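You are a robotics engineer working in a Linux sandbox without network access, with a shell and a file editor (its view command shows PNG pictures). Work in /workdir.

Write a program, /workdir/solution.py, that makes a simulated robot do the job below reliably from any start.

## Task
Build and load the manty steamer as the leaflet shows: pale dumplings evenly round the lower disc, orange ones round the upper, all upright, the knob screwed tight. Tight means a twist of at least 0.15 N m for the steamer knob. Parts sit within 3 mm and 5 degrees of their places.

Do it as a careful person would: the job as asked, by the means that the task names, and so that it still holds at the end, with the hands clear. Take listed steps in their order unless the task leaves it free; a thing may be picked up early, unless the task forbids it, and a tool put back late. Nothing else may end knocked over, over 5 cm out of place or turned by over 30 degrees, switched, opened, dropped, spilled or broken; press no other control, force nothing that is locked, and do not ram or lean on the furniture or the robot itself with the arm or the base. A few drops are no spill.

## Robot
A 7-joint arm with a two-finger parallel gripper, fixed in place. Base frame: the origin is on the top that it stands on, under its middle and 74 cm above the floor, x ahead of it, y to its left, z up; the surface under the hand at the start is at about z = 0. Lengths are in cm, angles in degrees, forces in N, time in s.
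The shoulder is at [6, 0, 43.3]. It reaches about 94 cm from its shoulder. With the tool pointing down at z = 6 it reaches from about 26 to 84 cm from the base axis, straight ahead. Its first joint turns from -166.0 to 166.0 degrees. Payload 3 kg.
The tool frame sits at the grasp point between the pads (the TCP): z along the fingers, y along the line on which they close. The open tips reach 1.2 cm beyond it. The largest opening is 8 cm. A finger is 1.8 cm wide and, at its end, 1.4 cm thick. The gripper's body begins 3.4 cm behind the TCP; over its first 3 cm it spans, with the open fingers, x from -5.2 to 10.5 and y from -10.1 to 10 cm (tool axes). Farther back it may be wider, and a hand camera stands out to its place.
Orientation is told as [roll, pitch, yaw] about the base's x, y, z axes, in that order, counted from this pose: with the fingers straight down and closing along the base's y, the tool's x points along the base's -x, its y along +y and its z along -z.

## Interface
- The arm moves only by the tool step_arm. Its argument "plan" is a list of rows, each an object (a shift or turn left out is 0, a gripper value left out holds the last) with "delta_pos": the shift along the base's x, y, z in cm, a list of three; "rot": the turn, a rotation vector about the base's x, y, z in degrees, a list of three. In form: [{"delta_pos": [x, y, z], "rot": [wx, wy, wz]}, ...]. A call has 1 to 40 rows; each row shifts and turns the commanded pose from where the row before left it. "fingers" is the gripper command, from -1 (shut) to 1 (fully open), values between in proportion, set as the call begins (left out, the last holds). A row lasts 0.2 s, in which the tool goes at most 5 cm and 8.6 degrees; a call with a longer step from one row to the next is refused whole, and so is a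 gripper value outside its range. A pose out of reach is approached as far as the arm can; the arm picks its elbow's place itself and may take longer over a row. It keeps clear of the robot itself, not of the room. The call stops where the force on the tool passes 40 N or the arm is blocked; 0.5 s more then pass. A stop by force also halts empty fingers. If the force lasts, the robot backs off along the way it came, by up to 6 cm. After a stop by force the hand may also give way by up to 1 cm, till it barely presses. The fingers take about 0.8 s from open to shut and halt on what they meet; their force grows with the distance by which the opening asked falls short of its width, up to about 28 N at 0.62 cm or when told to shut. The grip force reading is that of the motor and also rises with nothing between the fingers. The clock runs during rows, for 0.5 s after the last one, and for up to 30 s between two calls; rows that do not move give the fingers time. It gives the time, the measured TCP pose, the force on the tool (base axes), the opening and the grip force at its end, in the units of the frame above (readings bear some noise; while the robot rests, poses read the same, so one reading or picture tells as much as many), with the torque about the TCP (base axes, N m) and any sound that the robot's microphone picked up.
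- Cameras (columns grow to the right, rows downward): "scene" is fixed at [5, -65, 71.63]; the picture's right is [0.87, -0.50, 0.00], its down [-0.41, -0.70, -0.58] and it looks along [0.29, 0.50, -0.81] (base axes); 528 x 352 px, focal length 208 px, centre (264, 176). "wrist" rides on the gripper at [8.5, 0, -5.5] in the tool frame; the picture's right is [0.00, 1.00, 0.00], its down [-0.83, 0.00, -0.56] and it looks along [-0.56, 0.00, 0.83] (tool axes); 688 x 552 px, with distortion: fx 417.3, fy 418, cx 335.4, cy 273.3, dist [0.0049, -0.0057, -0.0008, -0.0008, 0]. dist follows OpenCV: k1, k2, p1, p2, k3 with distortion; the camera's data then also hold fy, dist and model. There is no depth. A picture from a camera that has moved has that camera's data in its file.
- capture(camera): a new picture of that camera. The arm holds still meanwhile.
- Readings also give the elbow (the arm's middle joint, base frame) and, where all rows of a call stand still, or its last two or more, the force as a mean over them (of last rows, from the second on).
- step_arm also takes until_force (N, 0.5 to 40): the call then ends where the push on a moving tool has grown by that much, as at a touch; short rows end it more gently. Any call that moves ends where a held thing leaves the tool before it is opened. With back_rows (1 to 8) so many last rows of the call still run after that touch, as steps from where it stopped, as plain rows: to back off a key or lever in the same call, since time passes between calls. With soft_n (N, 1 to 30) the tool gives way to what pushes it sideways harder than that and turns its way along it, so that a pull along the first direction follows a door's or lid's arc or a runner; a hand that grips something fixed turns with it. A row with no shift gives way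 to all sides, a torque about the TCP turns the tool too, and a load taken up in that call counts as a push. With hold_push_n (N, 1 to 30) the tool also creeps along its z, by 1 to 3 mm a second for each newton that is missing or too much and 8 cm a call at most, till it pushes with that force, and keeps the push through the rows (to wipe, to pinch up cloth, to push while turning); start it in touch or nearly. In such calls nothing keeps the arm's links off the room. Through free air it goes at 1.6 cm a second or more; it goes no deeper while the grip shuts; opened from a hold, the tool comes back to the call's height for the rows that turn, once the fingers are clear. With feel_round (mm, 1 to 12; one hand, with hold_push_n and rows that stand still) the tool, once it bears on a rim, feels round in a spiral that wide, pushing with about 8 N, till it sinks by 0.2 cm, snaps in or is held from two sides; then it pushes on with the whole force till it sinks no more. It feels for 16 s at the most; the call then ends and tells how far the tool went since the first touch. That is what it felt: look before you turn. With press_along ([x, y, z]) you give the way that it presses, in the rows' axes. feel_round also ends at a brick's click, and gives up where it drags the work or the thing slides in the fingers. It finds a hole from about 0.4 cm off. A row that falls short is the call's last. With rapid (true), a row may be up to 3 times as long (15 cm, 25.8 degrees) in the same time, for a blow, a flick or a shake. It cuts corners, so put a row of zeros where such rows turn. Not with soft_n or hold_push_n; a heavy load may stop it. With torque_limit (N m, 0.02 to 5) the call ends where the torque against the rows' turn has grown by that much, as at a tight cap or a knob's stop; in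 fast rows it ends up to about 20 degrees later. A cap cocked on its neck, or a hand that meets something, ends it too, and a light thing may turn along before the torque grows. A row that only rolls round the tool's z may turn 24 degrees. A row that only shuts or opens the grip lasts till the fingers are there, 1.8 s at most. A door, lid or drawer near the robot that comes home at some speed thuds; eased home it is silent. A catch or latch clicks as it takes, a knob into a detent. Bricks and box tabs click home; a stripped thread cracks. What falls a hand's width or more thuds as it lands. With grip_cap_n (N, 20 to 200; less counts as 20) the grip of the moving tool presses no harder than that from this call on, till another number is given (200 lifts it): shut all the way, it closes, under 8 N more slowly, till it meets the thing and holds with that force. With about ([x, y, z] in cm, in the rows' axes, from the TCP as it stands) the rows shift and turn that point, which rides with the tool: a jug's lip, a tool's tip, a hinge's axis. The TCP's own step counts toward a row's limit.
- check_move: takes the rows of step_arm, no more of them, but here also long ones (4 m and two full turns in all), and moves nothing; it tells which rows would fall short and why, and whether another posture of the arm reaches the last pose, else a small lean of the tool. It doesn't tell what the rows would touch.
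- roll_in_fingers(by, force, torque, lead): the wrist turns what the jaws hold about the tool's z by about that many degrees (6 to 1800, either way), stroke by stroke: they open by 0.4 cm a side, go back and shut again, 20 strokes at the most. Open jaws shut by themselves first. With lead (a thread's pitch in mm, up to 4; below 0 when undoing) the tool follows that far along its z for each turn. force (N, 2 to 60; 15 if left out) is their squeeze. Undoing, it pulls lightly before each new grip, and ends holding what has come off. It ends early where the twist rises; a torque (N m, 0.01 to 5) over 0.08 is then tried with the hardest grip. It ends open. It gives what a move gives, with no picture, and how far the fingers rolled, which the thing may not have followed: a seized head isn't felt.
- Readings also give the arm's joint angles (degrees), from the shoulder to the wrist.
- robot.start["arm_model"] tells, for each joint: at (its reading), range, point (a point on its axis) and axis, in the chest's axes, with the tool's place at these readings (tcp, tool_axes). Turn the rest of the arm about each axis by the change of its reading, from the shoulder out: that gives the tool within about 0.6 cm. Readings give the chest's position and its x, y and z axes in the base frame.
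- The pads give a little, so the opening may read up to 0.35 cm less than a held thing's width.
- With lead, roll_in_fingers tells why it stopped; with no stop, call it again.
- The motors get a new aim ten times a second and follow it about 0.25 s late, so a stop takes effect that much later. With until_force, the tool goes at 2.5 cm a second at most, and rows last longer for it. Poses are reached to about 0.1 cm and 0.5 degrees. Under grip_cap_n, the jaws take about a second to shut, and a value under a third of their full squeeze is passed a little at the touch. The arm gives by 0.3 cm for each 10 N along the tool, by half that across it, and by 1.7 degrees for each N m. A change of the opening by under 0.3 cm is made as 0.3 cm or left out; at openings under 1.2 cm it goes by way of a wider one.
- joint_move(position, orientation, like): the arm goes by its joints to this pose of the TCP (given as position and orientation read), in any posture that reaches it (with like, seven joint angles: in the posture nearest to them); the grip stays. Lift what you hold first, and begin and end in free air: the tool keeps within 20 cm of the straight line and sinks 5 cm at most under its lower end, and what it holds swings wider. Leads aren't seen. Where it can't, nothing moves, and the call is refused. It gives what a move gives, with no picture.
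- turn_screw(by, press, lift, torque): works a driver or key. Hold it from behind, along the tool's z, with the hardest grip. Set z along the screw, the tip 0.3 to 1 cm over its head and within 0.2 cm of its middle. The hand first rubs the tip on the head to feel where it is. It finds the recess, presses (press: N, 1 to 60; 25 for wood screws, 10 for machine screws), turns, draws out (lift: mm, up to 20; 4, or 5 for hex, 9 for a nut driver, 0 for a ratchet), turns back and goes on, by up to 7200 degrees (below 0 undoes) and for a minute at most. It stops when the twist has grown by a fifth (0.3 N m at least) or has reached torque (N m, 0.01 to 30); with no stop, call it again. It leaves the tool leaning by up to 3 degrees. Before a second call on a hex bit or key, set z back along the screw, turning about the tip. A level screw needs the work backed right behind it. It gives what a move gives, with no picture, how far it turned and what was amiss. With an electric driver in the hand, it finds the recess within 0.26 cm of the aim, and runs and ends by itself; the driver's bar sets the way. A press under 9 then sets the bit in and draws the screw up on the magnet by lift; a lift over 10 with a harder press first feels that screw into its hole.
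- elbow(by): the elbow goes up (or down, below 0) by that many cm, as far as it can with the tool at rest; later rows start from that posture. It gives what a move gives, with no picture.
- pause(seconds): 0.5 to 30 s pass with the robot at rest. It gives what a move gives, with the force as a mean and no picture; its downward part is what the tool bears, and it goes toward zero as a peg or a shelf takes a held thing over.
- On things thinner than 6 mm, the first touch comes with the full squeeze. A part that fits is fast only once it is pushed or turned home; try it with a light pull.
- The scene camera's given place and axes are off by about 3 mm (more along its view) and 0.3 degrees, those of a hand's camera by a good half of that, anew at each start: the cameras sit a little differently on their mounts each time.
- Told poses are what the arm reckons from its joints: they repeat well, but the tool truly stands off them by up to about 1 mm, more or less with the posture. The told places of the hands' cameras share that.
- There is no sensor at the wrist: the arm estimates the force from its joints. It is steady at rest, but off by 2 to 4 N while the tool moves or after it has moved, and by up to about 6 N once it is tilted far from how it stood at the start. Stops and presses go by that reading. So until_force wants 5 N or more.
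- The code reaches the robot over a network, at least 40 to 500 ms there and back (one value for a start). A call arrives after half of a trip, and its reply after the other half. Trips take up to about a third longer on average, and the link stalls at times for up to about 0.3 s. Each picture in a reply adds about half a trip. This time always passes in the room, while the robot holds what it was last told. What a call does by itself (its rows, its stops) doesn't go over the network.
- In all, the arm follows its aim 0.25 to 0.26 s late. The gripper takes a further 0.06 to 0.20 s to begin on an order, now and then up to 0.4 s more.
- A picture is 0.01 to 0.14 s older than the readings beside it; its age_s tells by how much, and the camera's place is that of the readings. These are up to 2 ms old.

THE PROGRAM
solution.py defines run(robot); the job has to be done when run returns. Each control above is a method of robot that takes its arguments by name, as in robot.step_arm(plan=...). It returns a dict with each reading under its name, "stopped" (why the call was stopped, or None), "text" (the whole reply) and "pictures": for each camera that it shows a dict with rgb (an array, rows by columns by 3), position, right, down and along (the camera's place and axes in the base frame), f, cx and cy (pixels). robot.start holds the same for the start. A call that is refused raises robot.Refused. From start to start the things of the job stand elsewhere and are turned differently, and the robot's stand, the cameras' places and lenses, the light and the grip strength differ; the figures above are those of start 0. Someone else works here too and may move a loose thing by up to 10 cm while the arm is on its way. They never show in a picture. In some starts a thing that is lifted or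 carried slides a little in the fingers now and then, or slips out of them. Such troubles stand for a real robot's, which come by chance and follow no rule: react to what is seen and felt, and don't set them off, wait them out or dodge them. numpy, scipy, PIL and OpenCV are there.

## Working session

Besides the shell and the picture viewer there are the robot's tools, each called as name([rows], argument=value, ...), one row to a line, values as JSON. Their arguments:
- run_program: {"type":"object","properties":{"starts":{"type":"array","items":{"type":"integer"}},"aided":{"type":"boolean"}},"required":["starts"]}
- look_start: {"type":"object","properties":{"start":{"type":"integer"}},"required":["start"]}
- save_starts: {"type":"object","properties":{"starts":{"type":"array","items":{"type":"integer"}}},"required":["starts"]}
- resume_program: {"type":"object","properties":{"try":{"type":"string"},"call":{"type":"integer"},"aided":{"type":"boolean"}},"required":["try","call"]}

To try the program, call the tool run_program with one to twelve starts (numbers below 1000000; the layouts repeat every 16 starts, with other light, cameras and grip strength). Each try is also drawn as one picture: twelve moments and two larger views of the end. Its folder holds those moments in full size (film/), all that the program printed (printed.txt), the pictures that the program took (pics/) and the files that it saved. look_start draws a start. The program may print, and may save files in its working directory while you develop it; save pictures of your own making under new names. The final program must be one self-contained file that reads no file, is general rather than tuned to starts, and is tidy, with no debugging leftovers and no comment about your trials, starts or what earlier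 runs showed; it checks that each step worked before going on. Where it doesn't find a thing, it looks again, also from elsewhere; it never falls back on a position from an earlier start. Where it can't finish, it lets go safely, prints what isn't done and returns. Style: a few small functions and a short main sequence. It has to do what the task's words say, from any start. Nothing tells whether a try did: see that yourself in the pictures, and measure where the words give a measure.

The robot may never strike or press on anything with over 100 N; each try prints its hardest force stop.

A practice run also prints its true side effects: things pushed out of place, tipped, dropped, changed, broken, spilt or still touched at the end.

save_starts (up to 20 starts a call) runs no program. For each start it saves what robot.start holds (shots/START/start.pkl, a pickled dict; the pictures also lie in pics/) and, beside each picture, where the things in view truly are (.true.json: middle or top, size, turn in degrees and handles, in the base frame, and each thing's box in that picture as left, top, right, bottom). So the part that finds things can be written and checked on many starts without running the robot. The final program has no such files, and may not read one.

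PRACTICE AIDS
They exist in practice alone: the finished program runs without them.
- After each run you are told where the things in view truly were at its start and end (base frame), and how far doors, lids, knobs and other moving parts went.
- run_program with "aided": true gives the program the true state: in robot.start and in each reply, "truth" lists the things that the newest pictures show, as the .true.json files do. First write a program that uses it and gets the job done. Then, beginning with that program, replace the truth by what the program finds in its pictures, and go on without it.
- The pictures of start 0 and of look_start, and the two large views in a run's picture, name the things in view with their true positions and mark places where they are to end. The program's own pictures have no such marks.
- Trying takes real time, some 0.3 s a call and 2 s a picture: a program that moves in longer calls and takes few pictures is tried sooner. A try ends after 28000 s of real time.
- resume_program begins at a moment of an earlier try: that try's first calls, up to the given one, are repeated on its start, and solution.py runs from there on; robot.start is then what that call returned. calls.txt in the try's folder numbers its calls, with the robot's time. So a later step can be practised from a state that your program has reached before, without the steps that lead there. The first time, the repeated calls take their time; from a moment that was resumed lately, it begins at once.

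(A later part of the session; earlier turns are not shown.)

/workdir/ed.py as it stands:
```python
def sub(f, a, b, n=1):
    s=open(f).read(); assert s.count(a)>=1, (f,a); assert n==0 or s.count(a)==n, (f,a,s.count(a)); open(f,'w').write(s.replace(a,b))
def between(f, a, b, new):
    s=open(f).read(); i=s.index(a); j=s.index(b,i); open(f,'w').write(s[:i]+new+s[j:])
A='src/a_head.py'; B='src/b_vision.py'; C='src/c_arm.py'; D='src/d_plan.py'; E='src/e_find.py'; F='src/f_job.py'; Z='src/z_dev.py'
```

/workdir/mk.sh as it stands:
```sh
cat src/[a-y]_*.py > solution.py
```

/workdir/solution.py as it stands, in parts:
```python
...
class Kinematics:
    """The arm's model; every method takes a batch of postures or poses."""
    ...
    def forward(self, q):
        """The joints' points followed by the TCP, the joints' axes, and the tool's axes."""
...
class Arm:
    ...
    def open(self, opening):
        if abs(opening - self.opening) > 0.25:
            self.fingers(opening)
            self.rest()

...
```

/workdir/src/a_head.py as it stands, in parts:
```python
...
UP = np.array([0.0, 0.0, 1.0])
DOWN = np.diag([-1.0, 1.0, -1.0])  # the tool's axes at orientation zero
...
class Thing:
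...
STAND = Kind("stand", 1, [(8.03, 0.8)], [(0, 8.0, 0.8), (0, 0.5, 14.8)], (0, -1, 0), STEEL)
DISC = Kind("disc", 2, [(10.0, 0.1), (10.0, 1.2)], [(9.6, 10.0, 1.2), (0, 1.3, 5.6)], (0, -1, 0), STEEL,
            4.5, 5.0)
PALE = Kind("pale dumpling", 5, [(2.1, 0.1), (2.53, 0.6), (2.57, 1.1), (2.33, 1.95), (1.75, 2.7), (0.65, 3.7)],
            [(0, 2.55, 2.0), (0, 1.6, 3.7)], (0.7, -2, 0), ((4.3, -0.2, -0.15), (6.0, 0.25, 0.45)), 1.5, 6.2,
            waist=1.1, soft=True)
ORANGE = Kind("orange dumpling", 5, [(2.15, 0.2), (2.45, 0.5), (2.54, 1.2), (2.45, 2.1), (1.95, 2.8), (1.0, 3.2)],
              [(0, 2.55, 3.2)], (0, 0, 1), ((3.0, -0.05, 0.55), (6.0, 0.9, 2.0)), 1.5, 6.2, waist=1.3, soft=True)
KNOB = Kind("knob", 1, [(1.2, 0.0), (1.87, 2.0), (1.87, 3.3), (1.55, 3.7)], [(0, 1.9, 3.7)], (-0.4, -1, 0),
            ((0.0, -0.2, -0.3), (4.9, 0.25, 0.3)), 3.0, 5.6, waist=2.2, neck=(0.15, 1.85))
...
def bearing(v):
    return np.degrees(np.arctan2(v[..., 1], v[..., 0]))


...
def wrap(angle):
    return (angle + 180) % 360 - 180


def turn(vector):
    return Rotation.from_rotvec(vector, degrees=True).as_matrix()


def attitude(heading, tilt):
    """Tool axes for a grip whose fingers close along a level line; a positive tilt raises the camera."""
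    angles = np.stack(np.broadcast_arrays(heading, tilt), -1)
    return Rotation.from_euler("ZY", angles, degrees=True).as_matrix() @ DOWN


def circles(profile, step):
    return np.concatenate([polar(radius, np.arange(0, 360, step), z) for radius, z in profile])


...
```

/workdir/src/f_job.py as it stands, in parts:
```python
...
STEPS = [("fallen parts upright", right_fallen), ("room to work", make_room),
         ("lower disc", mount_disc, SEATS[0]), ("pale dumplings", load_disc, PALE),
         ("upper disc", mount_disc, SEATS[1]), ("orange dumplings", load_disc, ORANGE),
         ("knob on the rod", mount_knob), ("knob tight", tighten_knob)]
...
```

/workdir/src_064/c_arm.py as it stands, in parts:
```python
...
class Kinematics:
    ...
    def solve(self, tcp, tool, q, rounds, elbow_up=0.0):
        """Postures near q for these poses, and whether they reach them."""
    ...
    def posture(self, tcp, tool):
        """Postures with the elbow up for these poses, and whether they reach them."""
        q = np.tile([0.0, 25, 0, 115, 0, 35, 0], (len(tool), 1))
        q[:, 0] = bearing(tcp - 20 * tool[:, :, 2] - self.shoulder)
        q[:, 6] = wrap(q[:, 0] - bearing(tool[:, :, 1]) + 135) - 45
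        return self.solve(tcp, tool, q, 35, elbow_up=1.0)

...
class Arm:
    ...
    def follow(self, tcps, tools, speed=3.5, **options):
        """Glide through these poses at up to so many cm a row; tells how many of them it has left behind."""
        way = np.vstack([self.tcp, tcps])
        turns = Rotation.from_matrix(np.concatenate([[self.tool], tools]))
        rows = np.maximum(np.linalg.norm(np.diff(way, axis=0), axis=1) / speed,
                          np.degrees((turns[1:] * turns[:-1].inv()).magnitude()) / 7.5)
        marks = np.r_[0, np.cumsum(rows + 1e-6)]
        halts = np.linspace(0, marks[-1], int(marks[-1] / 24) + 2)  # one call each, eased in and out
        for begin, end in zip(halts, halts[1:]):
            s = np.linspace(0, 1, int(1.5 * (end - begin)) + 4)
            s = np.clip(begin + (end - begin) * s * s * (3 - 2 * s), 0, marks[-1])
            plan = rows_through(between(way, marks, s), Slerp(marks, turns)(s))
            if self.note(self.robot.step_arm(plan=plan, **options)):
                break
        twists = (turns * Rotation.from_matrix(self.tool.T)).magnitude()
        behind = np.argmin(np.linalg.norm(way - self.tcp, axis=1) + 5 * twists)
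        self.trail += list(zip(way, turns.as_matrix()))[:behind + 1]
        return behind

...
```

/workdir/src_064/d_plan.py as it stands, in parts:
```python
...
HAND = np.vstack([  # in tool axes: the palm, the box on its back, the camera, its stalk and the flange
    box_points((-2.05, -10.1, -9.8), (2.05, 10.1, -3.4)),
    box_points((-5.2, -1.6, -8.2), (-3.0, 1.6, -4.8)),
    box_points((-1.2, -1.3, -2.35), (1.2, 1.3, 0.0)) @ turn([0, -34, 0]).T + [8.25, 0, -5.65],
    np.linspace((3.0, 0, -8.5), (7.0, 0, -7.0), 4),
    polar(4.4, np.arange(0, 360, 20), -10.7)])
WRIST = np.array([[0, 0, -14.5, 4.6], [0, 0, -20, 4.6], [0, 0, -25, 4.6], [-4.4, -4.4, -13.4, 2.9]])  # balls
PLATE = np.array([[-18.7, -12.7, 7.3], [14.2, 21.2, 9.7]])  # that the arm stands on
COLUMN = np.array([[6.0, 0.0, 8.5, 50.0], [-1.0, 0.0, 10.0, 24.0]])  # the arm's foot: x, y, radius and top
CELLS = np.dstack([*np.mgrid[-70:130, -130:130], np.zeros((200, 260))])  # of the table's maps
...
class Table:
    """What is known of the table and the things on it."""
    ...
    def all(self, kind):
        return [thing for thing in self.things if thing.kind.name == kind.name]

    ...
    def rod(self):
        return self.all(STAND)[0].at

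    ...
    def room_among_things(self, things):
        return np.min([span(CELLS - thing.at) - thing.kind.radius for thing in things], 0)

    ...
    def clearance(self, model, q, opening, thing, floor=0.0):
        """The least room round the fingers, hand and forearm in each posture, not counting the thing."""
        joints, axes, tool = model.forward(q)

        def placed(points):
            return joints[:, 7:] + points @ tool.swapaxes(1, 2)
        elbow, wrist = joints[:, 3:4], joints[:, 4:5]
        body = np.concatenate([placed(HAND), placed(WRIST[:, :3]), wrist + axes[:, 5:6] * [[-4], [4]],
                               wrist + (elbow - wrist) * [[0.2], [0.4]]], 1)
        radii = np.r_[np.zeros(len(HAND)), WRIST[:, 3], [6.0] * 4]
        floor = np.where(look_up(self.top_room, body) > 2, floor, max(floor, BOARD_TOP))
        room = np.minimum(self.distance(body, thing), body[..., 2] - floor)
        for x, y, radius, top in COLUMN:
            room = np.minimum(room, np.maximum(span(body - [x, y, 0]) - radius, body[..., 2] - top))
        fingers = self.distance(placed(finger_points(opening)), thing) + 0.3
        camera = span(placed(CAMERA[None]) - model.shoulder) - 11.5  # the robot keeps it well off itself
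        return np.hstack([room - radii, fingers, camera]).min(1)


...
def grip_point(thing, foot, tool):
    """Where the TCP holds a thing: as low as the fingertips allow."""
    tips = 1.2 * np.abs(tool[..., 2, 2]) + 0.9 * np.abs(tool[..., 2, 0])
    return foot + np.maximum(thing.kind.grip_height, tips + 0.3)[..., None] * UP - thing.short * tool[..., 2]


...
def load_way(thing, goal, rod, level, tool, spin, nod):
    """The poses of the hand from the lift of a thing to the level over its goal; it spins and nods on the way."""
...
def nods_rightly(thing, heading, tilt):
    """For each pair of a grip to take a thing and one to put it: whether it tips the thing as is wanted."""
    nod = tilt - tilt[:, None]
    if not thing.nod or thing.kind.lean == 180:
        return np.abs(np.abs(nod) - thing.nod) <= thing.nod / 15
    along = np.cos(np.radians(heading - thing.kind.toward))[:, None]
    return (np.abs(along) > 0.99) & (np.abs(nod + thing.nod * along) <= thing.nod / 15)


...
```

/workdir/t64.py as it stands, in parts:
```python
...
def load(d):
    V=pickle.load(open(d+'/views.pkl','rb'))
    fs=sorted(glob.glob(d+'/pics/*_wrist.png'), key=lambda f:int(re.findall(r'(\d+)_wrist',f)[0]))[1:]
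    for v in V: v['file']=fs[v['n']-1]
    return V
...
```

```bash
cd /workdir && grep -v '^$' runs/066_start5/printed.txt | cut -c1-250; ls runs/066_start5/ runs/066_start5/film runs/066_start5/pics
```

```text
[0/0] q [ 12.1  63.9 -40.3 105.  -11.3  46.  -52.6] tcp [ 50.07 -35.     6.56] [37.6, 1.3, 51.51]
[0/0] tool [[-0.45 -0.71 -0.55]
 [-0.45  0.71 -0.55]
 [ 0.77 -0.   -0.63]]
[0/0] joints [[  5.99   0.    43.31]
 [  5.99   0.    43.31]
 [ 33.74   5.95  57.21]
 [ 37.57   1.32  51.56]
 [ 54.03 -21.11  23.84]
 [ 54.03 -21.11  23.84]
 [ 55.53 -29.56  12.96]
 [ 50.06 -35.06   6.64]]
[0/0] model posture (array([[-14.44,  52.88, -12.92, 102.4 , -45.11,  56.67, -33.04]]), array([ True]))
[1/1] TILTED meat dumpling [49.4, -35.9, 7.0] 56
[1/1] steamer stand [55.7, -17.4, 7.4] 0
[1/1] steamer disc [41.1, 9.3, 2.8] 0
[1/1] meat dumpling [19.3, -6.8, 3.1] 0
[1/1] meat dumpling [25.3, -13.0, 3.1] 0
[1/1] meat dumpling [31.7, -18.9, 3.1] 0
[1/1] meat dumpling [49.4, -35.9, 7.0] 56
[1/1] meat dumpling [33.5, -10.9, 3.1] 0
[1/1] steamer disc [80.7, -29.1, 2.8] 0
[1/1] pumpkin dumpling [56.9, -44.3, 2.8] 0
[1/1] pumpkin dumpling [61.6, -51.5, 2.8] 0
[1/1] pumpkin dumpling [66.7, -58.5, 2.8] 0
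[1/1] pumpkin dumpling [65.2, -43.8, 2.8] 0
[1/1] pumpkin dumpling [70.0, -51.1, 2.8] 0
[1/1] steamer knob [41.8, -29.1, 1.9] 0
[1/1] pumpkin dumpling board [64.5, -49.5, 0.6] 0
[1/1] meat dumpling board [27.8, -10.4, 0.6] 0
runs/066_start5/:
calls.txt
film
film.png
pics
printed.txt
solution.py
views.pkl

runs/066_start5/film:
00_0s.png
01_22s.png
02_56s.png
03_97s.png
04_121s.png
05_146s.png
06_193s.png
07_236s.png
08_293s.png
09_363s.png
10_444s.png
11_499s.png

runs/066_start5/pics:
372_scene.json
372_scene.png
```

View /workdir/runs/066_start5/film.png

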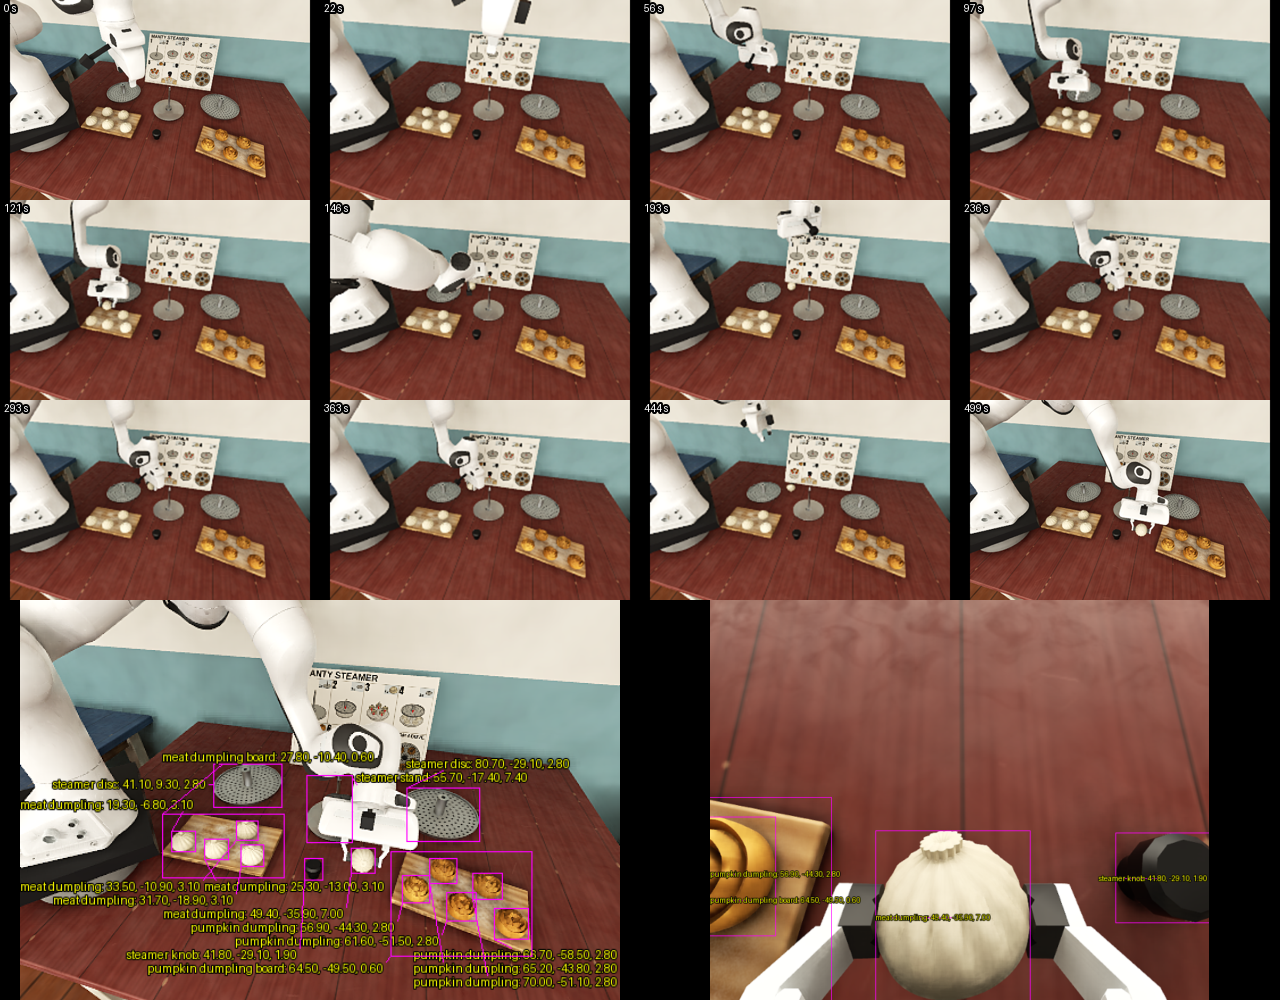

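```bash
cd /workdir && sh mk.sh && cat > t70.py <<'EOF'
import pickle, numpy as np
from solution import *
np.set_printoptions(precision=2, suppress=True)
st = pickle.load(open('shots/5/start.pkl','rb'))
m = Kinematics(st)
q = np.array([[12.1,63.9,-40.3,105.,-11.3,46.,-52.6]])
P,A,T = m.forward(q)
print(A[0,5], P[0,4])
top = np.array([55.7,-17.4,14.8])
for s in (-8,-7.5,-6,-4,0,4,8): print(s, np.linalg.norm(P[0,4]+s*A[0,5]-top))
d = top-P[0,4]; print('along', d@A[0,5], 'radial', np.linalg.norm(d-(d@A[0,5])*A[0,5]), 'forearm axis', d@A[0,4])
print(st['arm_model'])
EOF
python t70.py; ls shots | head -30; cat dry2.py | head -80
```

```text
[-0.07  0.78 -0.62] [ 54.03 -21.11  23.84]
-8 17.207365173220538
-7.5 16.73250015708146
-6 15.317506240026011
-4 13.45951628484132
0 9.910789122933359
4 6.876692770263899
8 5.324853601174906
along 8.3668546978318 radial 5.312201380277682 forearm axis 5.181565908524236
{'at': [-42.37, -19.86, 0.11, 158.09, 0.0, 41.83, -42.25], 'range': [[-164.0, 164.0], [-99.0, 99.0], [-164.0, 164.0], [6.0, 174.0], [-164.0, 164.0], [-33.0, 179.0], [-209.0, 119.0]], 'point': [[6.0, 0.0, 0.0], [6.0, 0.0, 0.0], [-1.93, 7.23, 29.72], [3.81, 2.02, 32.53], [27.28, -19.34, 9.39], [27.28, -19.34, 9.39], [33.78, -25.26, -1.32]], 'axis': [[0.0, 0.0, 1.0], [0.6739, 0.7388, 0.0], [-0.251, 0.229, 0.9405], [0.6726, 0.74, -0.0006], [0.4927, -0.4484, -0.7458], [0.6727, 0.74, -0.0006], [-0.0011, 0.0002, -1.0]], 'slides': [False, False, False, False, False, False, False], 'tcp': [33.77, -25.25, -11.32], 'tool_axes': [[-1.0, 0.0004, 0.0011], [0.0004, 1.0, 0.0002], [-0.0011, 0.0002, -1.0]]}
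0
1
10
11
12
13
14
15
2
3
4
5
6
7
8
9
import sys
exec(open('dry.py').read().split("if __name__")[0])
def in_reach(arm, route):
    m = arm.model; th = route.thing
    q, _ = m.posture(grip_point(th, th.at, route.tools[:1]), route.tools[:1]); Q = [q[0]]
    put = route.tools[-1]; hv = hover_point(th, route.goal, put)
    for tcp, tool in [*zip(route.tcps, route.tools), (grip_point(th, route.goal, put), put), (hv, put), *[(p, put) for p in np.linspace(hv, high_point(m, hv, put), 5)]]:
        q, _ = m.solve(tcp[None], tool[None], q, 6); Q.append(q[0])
    Q = np.array(Q); OUT.append(f"<q6 {Q[:,5].min():.0f} q5 {np.abs(Q[:,4]).max():.0f}>")
    return True
for s in map(int, sys.argv[1:]):
    d, T = layout(s); arm = FakeArm(d); t0 = time.time(); OUT.clear()
    T.phase = bearing(T.rod - arm.model.shoulder)
    try:
        for _, step, *details in STEPS[:-1]: step(arm, T, *details)
    except Setback as e: OUT.append(f'FAIL {e}')
    print(s, len(T.things), ' '.join(OUT), f'{time.time() - t0:.0f}s', flush=True)
```

```bash
cd /workdir && cat dry.py | head -90
```

```text
import pickle, glob, time, sys, json
exec(''.join(open(f).read() for f in sorted(glob.glob('src/[a-z]_*.py'))))
N = {v: k for k, v in NAMES.items()}
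OUT = []
def log(*a):
    if a[0] == 'route': OUT.append(f"{a[1][:2]}{'*%.0f,%.0f' % tuple(a[3][:2]) if a[3][2] == 0 else ''}:{a[4].replace(' ', '')}{'/%s' % a[5] if a[5] else ''}")
    if a[0] == 'no route': OUT.append(f"NO-{a[1][:2]}")
class FakeArm:
    def __init__(s, d): s.model = Kinematics(d); s.tcp = np.zeros(3); s.tool = DOWN; s.load = None
    def __getattr__(s, n): return lambda *a, **k: None
def nothing(*a, **k): return None
view_from_above = locate_steamer = locate = carry = lower_on_rod = let_go = travel = fit_disc = log_held = see_held_disc = nothing
def fit_outline(v, k, at, r): return at, 1
def in_reach(arm, route): return True
def pick(arm, route): arm.load = route.thing; return np.zeros(3)
def right_knob(*a): pass
STEPS[5] = ('x', right_knob)
def set_down(arm, goal): arm.load.at = goal
def line_up_disc(arm, over): return over
def layout(s):
    d = pickle.load(open(f'shots/{s % 16}/start.pkl', 'rb'))
    things = json.load(open(f'shots/{s % 16}/pics/000_scene.true.json'))['things']
    T = Table(); T.things = [Thing(N[t['name']], np.array([*t['centre'][:2], t['foot_top_z'][0]])) for t in things if t['name'] in N]
    if s >= 16:
        rng = np.random.default_rng(s); c = T.rod.copy(); R = turn(rng.uniform(-8, 8) * UP); sh = np.r_[rng.uniform(-1, 3), rng.uniform(-3, 3), 0]
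        for t in T.things: t.at = c + R @ (t.at - c) + sh
    T.room = np.full(CELLS.shape[:2], 99.)
    outlines = np.vstack([thing.at + circles(thing.kind.profile, 30) for thing in T.things])
    among = Delaunay(outlines[:, :2]).find_simplex(CELLS[..., :2]) >= 0
    T.top_room = distance_transform_edt(among & (T.room_among_things(T.all(PALE) + T.all(ORANGE)) > 4))
    return d, T
if __name__ == '__main__':
    for s in map(int, sys.argv[1:]):
        d, T = layout(s); arm = FakeArm(d); t0 = time.time(); OUT.clear()
        T.phase = bearing(T.rod - arm.model.shoulder)
        try:
            for _, step, *details in STEPS[:-1]: step(arm, T, *details)
        except Setback as e: OUT.append(f'FAIL {e}')
        print(s, len(T.things), ' '.join(OUT), f'{time.time() - t0:.0f}s', flush=True)
```

```bash
cd /workdir && grep -l "leant on" runs/*/printed.txt | tr '\n' ' '; echo; grep -h -o "the [a-z]* leant on something, up to [0-9]* N" runs/04[4-9]*/printed.txt runs/05*/printed.txt runs/06[0-4]*/printed.txt | sort | uniq -c
```

```text
runs/065_start2/printed.txt runs/065_start5/printed.txt 
```

```bash
cd /workdir && cat > dry.py <<'EOF'
import pickle, glob, time, sys, json, os
SRC = os.environ.get('SRC', 'src')
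exec(''.join(open(f).read() for f in sorted(glob.glob(SRC + '/[a-y]_*.py'))))
N = {'steamer stand': STAND, 'steamer disc': DISC, 'meat dumpling': PALE, 'pumpkin dumpling': ORANGE, 'steamer knob': KNOB}
OUT = []
class FakeArm:
    def __init__(s, d): s.model = Kinematics(d); s.tcp = np.zeros(3); s.tool = DOWN; s.load = None
    def __getattr__(s, n): return lambda *a, **k: None
def nothing(*a, **k): return None
view_from_above = locate_steamer = locate = carry = lower_on_rod = let_go = travel = fit_disc = see_held_disc = nothing
def fit_outline(v, k, at, r): return at, 1
def in_reach(arm, r):
    OUT.append(f"{r.thing.kind.name[:2]}{'*%.0f,%.0f' % tuple(r.goal[:2]) if r.goal[2] == 0 else ''}:t{np.degrees(np.arcsin(r.tools[0][2,0])):.0f}h{wrap(bearing(r.tools[0][:,1])-90):.0f}>{wrap(bearing(r.tools[-1][:,1])-90):.0f}l{r.tcps[-1][2]:.0f}{'/%s' % r.thing.short if r.thing.short else ''}")
    return True
def pick(arm, route): arm.load = route.thing; return np.zeros(3)
def set_down(arm, goal): arm.load.at = goal
def line_up_disc(arm, over): return over
def layout(s):
    d = pickle.load(open(f'shots/{s % 16}/start.pkl', 'rb'))
    things = json.load(open(f'shots/{s % 16}/pics/000_scene.true.json'))['things']
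    T = Table(); T.things = [Thing(N[t['name']], np.array([*t['centre'][:2], t['foot_top_z'][0]])) for t in things if t['name'] in N]
    if s >= 16:
        rng = np.random.default_rng(s); c = T.rod.copy(); R = turn(rng.uniform(-8, 8) * UP); sh = np.r_[rng.uniform(-1, 3), rng.uniform(-3, 3), 0]
        for t in T.things: t.at = c + R @ (t.at - c) + sh
    T.room = np.full(CELLS.shape[:2], 99.)
    outlines = np.vstack([thing.at + circles(thing.kind.profile, 30) for thing in T.things])
    among = Delaunay(outlines[:, :2]).find_simplex(CELLS[..., :2]) >= 0
    T.top_room = distance_transform_edt(among & (T.room_among_things(T.all(PALE) + T.all(ORANGE)) > 4))
    return d, T
if __name__ == '__main__':
    for s in map(int, sys.argv[1:]):
        d, T = layout(s); arm = FakeArm(d); t0 = time.time(); OUT.clear()
        T.phase = bearing(T.rod - arm.model.shoulder)
        try:
            for _, step, *details in STEPS[:-1]: step(arm, T, *details)
        except Setback as e: OUT.append(f'FAIL {e}')
        print(s, len(T.things), ' '.join(OUT), f'{time.time() - t0:.0f}s', flush=True)
EOF
rm -rf src_065; cp -r src src_065
python - <<'EOF'
from ed import *
sub(D, '''        elbow, wrist = joints[:, 3:4], joints[:, 4:5]
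        body = np.concatenate([placed(HAND), placed(WRIST[:, :3]), wrist + axes[:, 5:6] * [[-4], [4]],
                               wrist + (elbow - wrist) * [[0.2], [0.4]]], 1)
        radii = np.r_[np.zeros(len(HAND)), WRIST[:, 3], [6.0] * 4]
''', '''        forearm = joints[:, 4:5] + FOREARM[:, :2] @ axes[:, 4:6]
        body = np.concatenate([placed(HAND), placed(WRIST[:, :3]), forearm], 1)
        radii = np.r_[np.zeros(len(HAND)), WRIST[:, 3], FOREARM[:, 2]]
''')
sub(D, '''PLATE = np.array''', '''FOREARM = np.array([  # balls: their places along the axes of the fifth and the sixth joint, and their radii
    [0, -4, 6.0], [0, 3, 6.0], [0, 8, 5.6], [-8, 0, 6.0], [-8, 8, 4.2], [-16, 0, 6.0], [-16, 7, 4.0]])
PLATE = np.array''')
sub(C, "[:behind + 1]", "[:max(behind, 1)]")
sub(D, "    if not thing.nod or thing.kind.lean == 180:", "    if thing.kind.lean in (0, 180):")
EOF
nproc; (for s in 0 1 2 3 4 5 6 7 8 9 10 11 12 13 14 15; do echo $s; done | OMP_NUM_THREADS=1 SRC=src_065 xargs -P 4 -n 1 python dry.py | sort -n > d1.txt) ; (for s in 0 1 2 3 4 5 6 7 8 9 10 11 12 13 14 15; do echo $s; done | OMP_NUM_THREADS=1 xargs -P 4 -n 1 python dry.py | sort -n > d2.txt); diff <(sed 's/ [0-9]*s$//' d1.txt) <(sed 's/ [0-9]*s$//' d2.txt); grep -c FAIL d1.txt d2.txt
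```

```text
2
8c8
< 7 14 di:t56h-83>-52l22 pa:t-10h-172>105l8 pa:t-10h0>-112l8 pa:t0h90>150l12 pa:t-10h135>30l13 pa:t-10h-158>172l8 di:t50h-15>22l22 or:t37h-60>-142l12 or:t37h-75>128l12 or:t20h-60>-75l12 or:t37h-128>60l12 or:t37h-60>-8l12 kn*34,-30:t30h82>38l14 kn:t0h-8>30l21
---
> 7 14 di:t56h-83>-52l22 pa:t-10h-172>105l8 pa:t-10h0>-112l8 pa:t0h90>150l12 pa:t-10h135>30l13 pa:t-10h-158>172l8 di:t50h-15>22l22 or:t37h-60>-142l12 or:t37h-83>128l17 or:t20h-60>-75l12 or:t37h-128>60l12 or:t37h-60>-8l12 kn*34,-30:t30h82>38l14 kn:t0h-8>30l21
11c11
< 10 14 kn*48,24:t51h-15>-82l19 di:t56h-30>-23l22 pa:t0h-38>-113l12 pa:t44h112>150l13 pa:t-10h120>-90l8 pa:t-20h-172>135l8 pa:t-10h-105>-158l8 di:t50h30>60l22 or:t37h-22>-112l12 or:t44h-142>150l12 or:t20h-15>90l17 or:t37h-75>-45l12 or:t37h-22>22l12 kn:t0h-135>-165l21
---
> 10 14 kn*48,24:t51h-15>-82l19 di:t56h-30>-23l22 pa:t0h-38>-113l12 pa:t0h82>150l12 pa:t-10h120>-90l8 pa:t-20h-172>135l8 pa:t-10h-105>-158l8 di:t50h30>60l22 or:t30h-30>-113l12 or:t-28h135>150l22 or:t20h-15>90l17 or:t37h-75>-45l12 or:t37h-22>22l12 kn:t0h-165>-180l21
d1.txt:0
d2.txt:0
```

```bash
cd /workdir && cat > t71.py <<'EOF'
import sys
exec(open('dry.py').read().split("if __name__")[0])
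np.set_printoptions(precision=1, suppress=True, linewidth=200)
for s, at, toward, lean, goal, t0, t1, h0, h1, level in [(5, (55.95, 2.81), 240, 126, (50, -35), -20, 51, 52.5, 45, 16), (2, (37.56, 15.09), 30, 140, (75, 20), 37, -35, 22.5, 15, 11)]:
    d, T = layout(s); m = Kinematics(d)
    th = Thing(replace(PALE, lean=lean, toward=toward, grip_height=2.7), np.array([*at, 0.0]))
    tool = attitude(h0, t0); goal = np.array([*goal, 0.])
    q, _ = m.posture(grip_point(th, th.at, tool[None]), tool[None])
    tcps, tools = load_way(th, goal, T.rod, level, tool, h1 - h0, t1 - t0)
    tcps = np.vstack([tcps, np.linspace(tcps[-1], grip_point(th, goal, tools[-1]), 5)]); tools = np.concatenate([tools, [tools[-1]] * 5])
    for p, t in zip(tcps, tools):
        q, ok = m.solve(p[None], t[None], q, 6)
        print(p, q[0], ok, T.clearance(m, q, 6.2, th))
EOF
python t71.py
```

```text
[55.4  2.1  6. ] [-31.   44.6  27.4 137.2   6.5  -7.3 -71.3] [ True] [4.]
[55.4  2.1 18.7] [-43.3  22.8  41.8 144.9  11.    7.1 -68.5] [ True] [16.6]
[55.2  0.3 18.7] [-38.   20.2  35.  144.2   8.3  10.7 -65.5] [ True] [14.7]
[54.9 -1.6 18.7] [-33.   18.5  28.3 143.3   4.   14.2 -61.8] [ True] [12.8]
[54.6 -3.4 18.7] [-28.9  17.6  22.4 142.2  -1.1  17.6 -57.8] [ True] [10.9]
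[54.3 -5.3 18.7] [-25.7  17.1  17.5 140.9  -6.3  21.1 -53.9] [ True] [9.]
[54.1 -7.2 18.7] [-23.4  17.1  13.6 139.4 -11.2  24.7 -50.4] [ True] [7.1]
[53.8 -9.  18.7] [-21.6  17.4  10.5 137.8 -15.7  28.4 -47.4] [ True] [5.4]
[ 53.5 -10.9  18.7] [-20.2  17.9   7.9 136.  -19.7  32.  -44.8] [ True] [4.]
[ 53.3 -12.7  18.7] [-19.1  18.7   5.7 134.  -23.2  35.7 -42.7] [ True] [3.3]
[ 53.  -14.6  18.7] [-18.1  19.7   3.8 132.  -26.5  39.3 -40.9] [ True] [2.8]
[ 52.7 -16.4  18.7] [-17.3  20.8   2.  129.9 -29.3  42.9 -39.4] [ True] [2.8]
[ 52.4 -18.3  18.7] [-16.5  22.2   0.5 127.8 -32.   46.5 -38.2] [ True] [3.7]
[ 52.2 -20.1  18.7] [-15.9  23.7  -1.  125.6 -34.4  49.9 -37.3] [ True] [5.3]
[ 51.9 -22.   18.7] [-15.2  25.3  -2.5 123.3 -36.6  53.3 -36.5] [ True] [6.7]
[ 51.6 -23.9  18.7] [-14.6  27.2  -3.9 120.9 -38.7  56.6 -35.9] [ True] [7.5]
[ 51.4 -25.7  18.7] [-14.   29.2  -5.2 118.4 -40.7  59.8 -35.5] [ True] [8.6]
[ 51.1 -27.6  18.7] [-13.5  31.3  -6.6 115.9 -42.5  62.9 -35.2] [ True] [5.1]
[ 50.8 -29.4  18.7] [-13.1  33.6  -8.  113.3 -44.2  65.9 -35.1] [ True] [6.1]
[ 50.5 -31.3  18.7] [-13.6  34.9  -9.  111.9 -45.3  66.4 -35.8] [ True] [7.6]
[ 50.3 -33.1  18.7] [-14.8  35.5  -9.8 111.  -46.   65.5 -37. ] [ True] [9.3]
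[ 50.  -35.   18.7] [-16.   36.2 -10.5 110.  -46.6  64.6 -38.2] [ True] [11.1]
[ 50.  -35.   18.7] [-16.   36.2 -10.5 110.  -46.6  64.6 -38.2] [ True] [11.1]
[ 50.  -35.   14.7] [-16.3  41.3 -10.5 108.1 -46.9  62.1 -35.9] [ True] [8.9]
[ 50.  -35.   10.7] [-16.6  46.7 -10.4 105.5 -47.2  60.  -33.9] [ True] [7.1]
[ 50.  -35.    6.7] [-16.9  52.4 -10.3 102.2 -47.4  58.2 -32.1] [ True] [4.3]
[ 50.  -35.    2.7] [-17.2  58.3 -10.1  98.2 -47.4  56.8 -30.6] [ True] [-0.6]
[39.  15.7  5.7] [ 24.4  37.5   0.4 130.4   1.5  49.1   1. ] [ True] [3.5]
[39.  15.7 13.7] [ 24.4  24.4   0.4 135.2   1.5  56.9   1.2] [ True] [8.7]
[40.8 15.9 13.7] [ 24.   24.    0.1 135.    1.4  53.3   1. ] [ True] [7.9]
[42.6 16.1 13.7] [ 23.7  23.8  -0.3 134.8   1.3  49.6   0.8] [ True] [7.3]
[44.4 16.3 13.7] [ 23.4  23.8  -0.6 134.6   1.3  45.7   0.6] [ True] [6.8]
[46.2 16.5 13.7] [ 23.1  24.   -0.8 134.3   1.3  41.7   0.4] [ True] [6.4]
[48.  16.7 13.7] [ 22.8  24.4  -1.1 134.    1.4  37.6   0.3] [ True] [5.]
[49.8 17.  13.7] [ 22.5  24.9  -1.2 133.6   1.5  33.3   0.1] [ True] [3.6]
[51.6 17.2 13.7] [ 22.2  25.7  -1.4 133.1   1.7  28.9  -0. ] [ True] [2.5]
[53.4 17.4 13.7] [ 21.9  26.7  -1.5 132.5   1.8  24.5  -0.2] [ True] [2.2]
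[55.2 17.6 13.7] [ 21.5  27.8  -1.6 131.7   2.1  20.   -0.4] [ True] [2.3]
[57.  17.8 13.7] [ 21.2  29.2  -1.5 130.7   2.3  15.4  -0.5] [ True] [2.2]
[58.8 18.  13.7] [ 20.8  30.8  -1.5 129.6   2.6  10.8  -0.7] [ True] [1.9]
[60.6 18.3 13.7] [ 20.4  32.6  -1.4 128.3   2.8   6.3  -0.8] [ True] [2.3]
[62.4 18.5 13.7] [ 19.9  34.6  -1.3 126.7   3.    1.7  -0.8] [ True] [3.6]
[64.2 18.7 13.7] [ 19.6  36.7  -1.1 124.9   3.1  -2.7  -0.8] [ True] [5.1]
[66.  18.9 13.7] [ 19.2  39.1  -1.1 122.8   3.2  -7.1  -0.8] [ True] [6.5]
[67.8 19.1 13.7] [ 18.9  41.7  -1.  120.4   3.3 -11.4  -0.7] [ True] [7.8]
[69.6 19.3 13.7] [ 18.8  44.4  -1.1 117.6   3.4 -15.5  -0.5] [ True] [8.9]
[71.4 19.6 13.7] [ 18.4  46.5  -1.1 114.    3.3 -15.5  -0.5] [ True] [10.4]
[73.2 19.8 13.7] [ 18.   48.2  -1.  110.    3.  -13.2  -0.6] [ True] [11.5]
[75.  20.  13.7] [ 17.5  50.   -0.9 105.8   2.8 -10.8  -0.7] [ True] [12.5]
[75.  20.  13.7] [ 17.5  50.   -0.9 105.8   2.8 -10.8  -0.7] [ True] [12.5]
[75.  20.  10.9] [ 17.4  54.   -0.8 103.4   2.7 -12.5  -0.7] [ True] [9.7]
[75.  20.   8.2] [ 17.3  58.2  -0.7 100.7   2.7 -13.8  -0.7] [ True] [3.3]
[75.  20.   5.4] [ 17.2  62.4  -0.6  97.5   2.6 -14.9  -0.7] [ True] [-1.]
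[75.  20.   2.7] [ 17.2  66.8  -0.5  93.9   2.6 -15.7  -0.6] [ True] [-1.8]
```

```bash
cd /workdir && cat > sm.py <<'EOF'
import sys,glob,re
for d in sorted(glob.glob(f'runs/{sys.argv[1]}_start*'), key=lambda d:int(d.split('start')[1])):
    L=[l for l in open(d+'/printed.txt').read().split('\n') if l.strip()]
    n=re.findall(r'^\[(\d+/\d+)\]',"\n".join(L),re.M)
    print('==',d[5:],L[-1][:40], n[-1] if n else '', 'jaw ok/bad', sum(' jaw ' in l for l in L), sum('JAW BAD' in l for l in L), 'hard', sum(' hard ' in l for l in L))
    for k in ('pale','orange'):
        r=[l for l in L if 'RING '+k in l]
        if r: print('   ',k,len(r),r[-1].split('dumpling')[1])
    for l in L:
        if re.search('TILTED|limit at|SETBACK|Setback|EXC|no route|NOT IN|felt|Error|heard|leant|INSPECT',l) and not l.startswith('Setback'): print('   ',l[:150])
        m=re.search(r'  held \[.*\] [\d.]+ +\[(.*)\]',l)
        if m:
            v=[float(x) for x in m.group(1).split()]
            if max(map(abs,v[:3]))>.3 or v[3]>4: print('   ',l[:130])
EOF
cat src/[a-z]_*.py > solution.py
```

```text
(no output)
```

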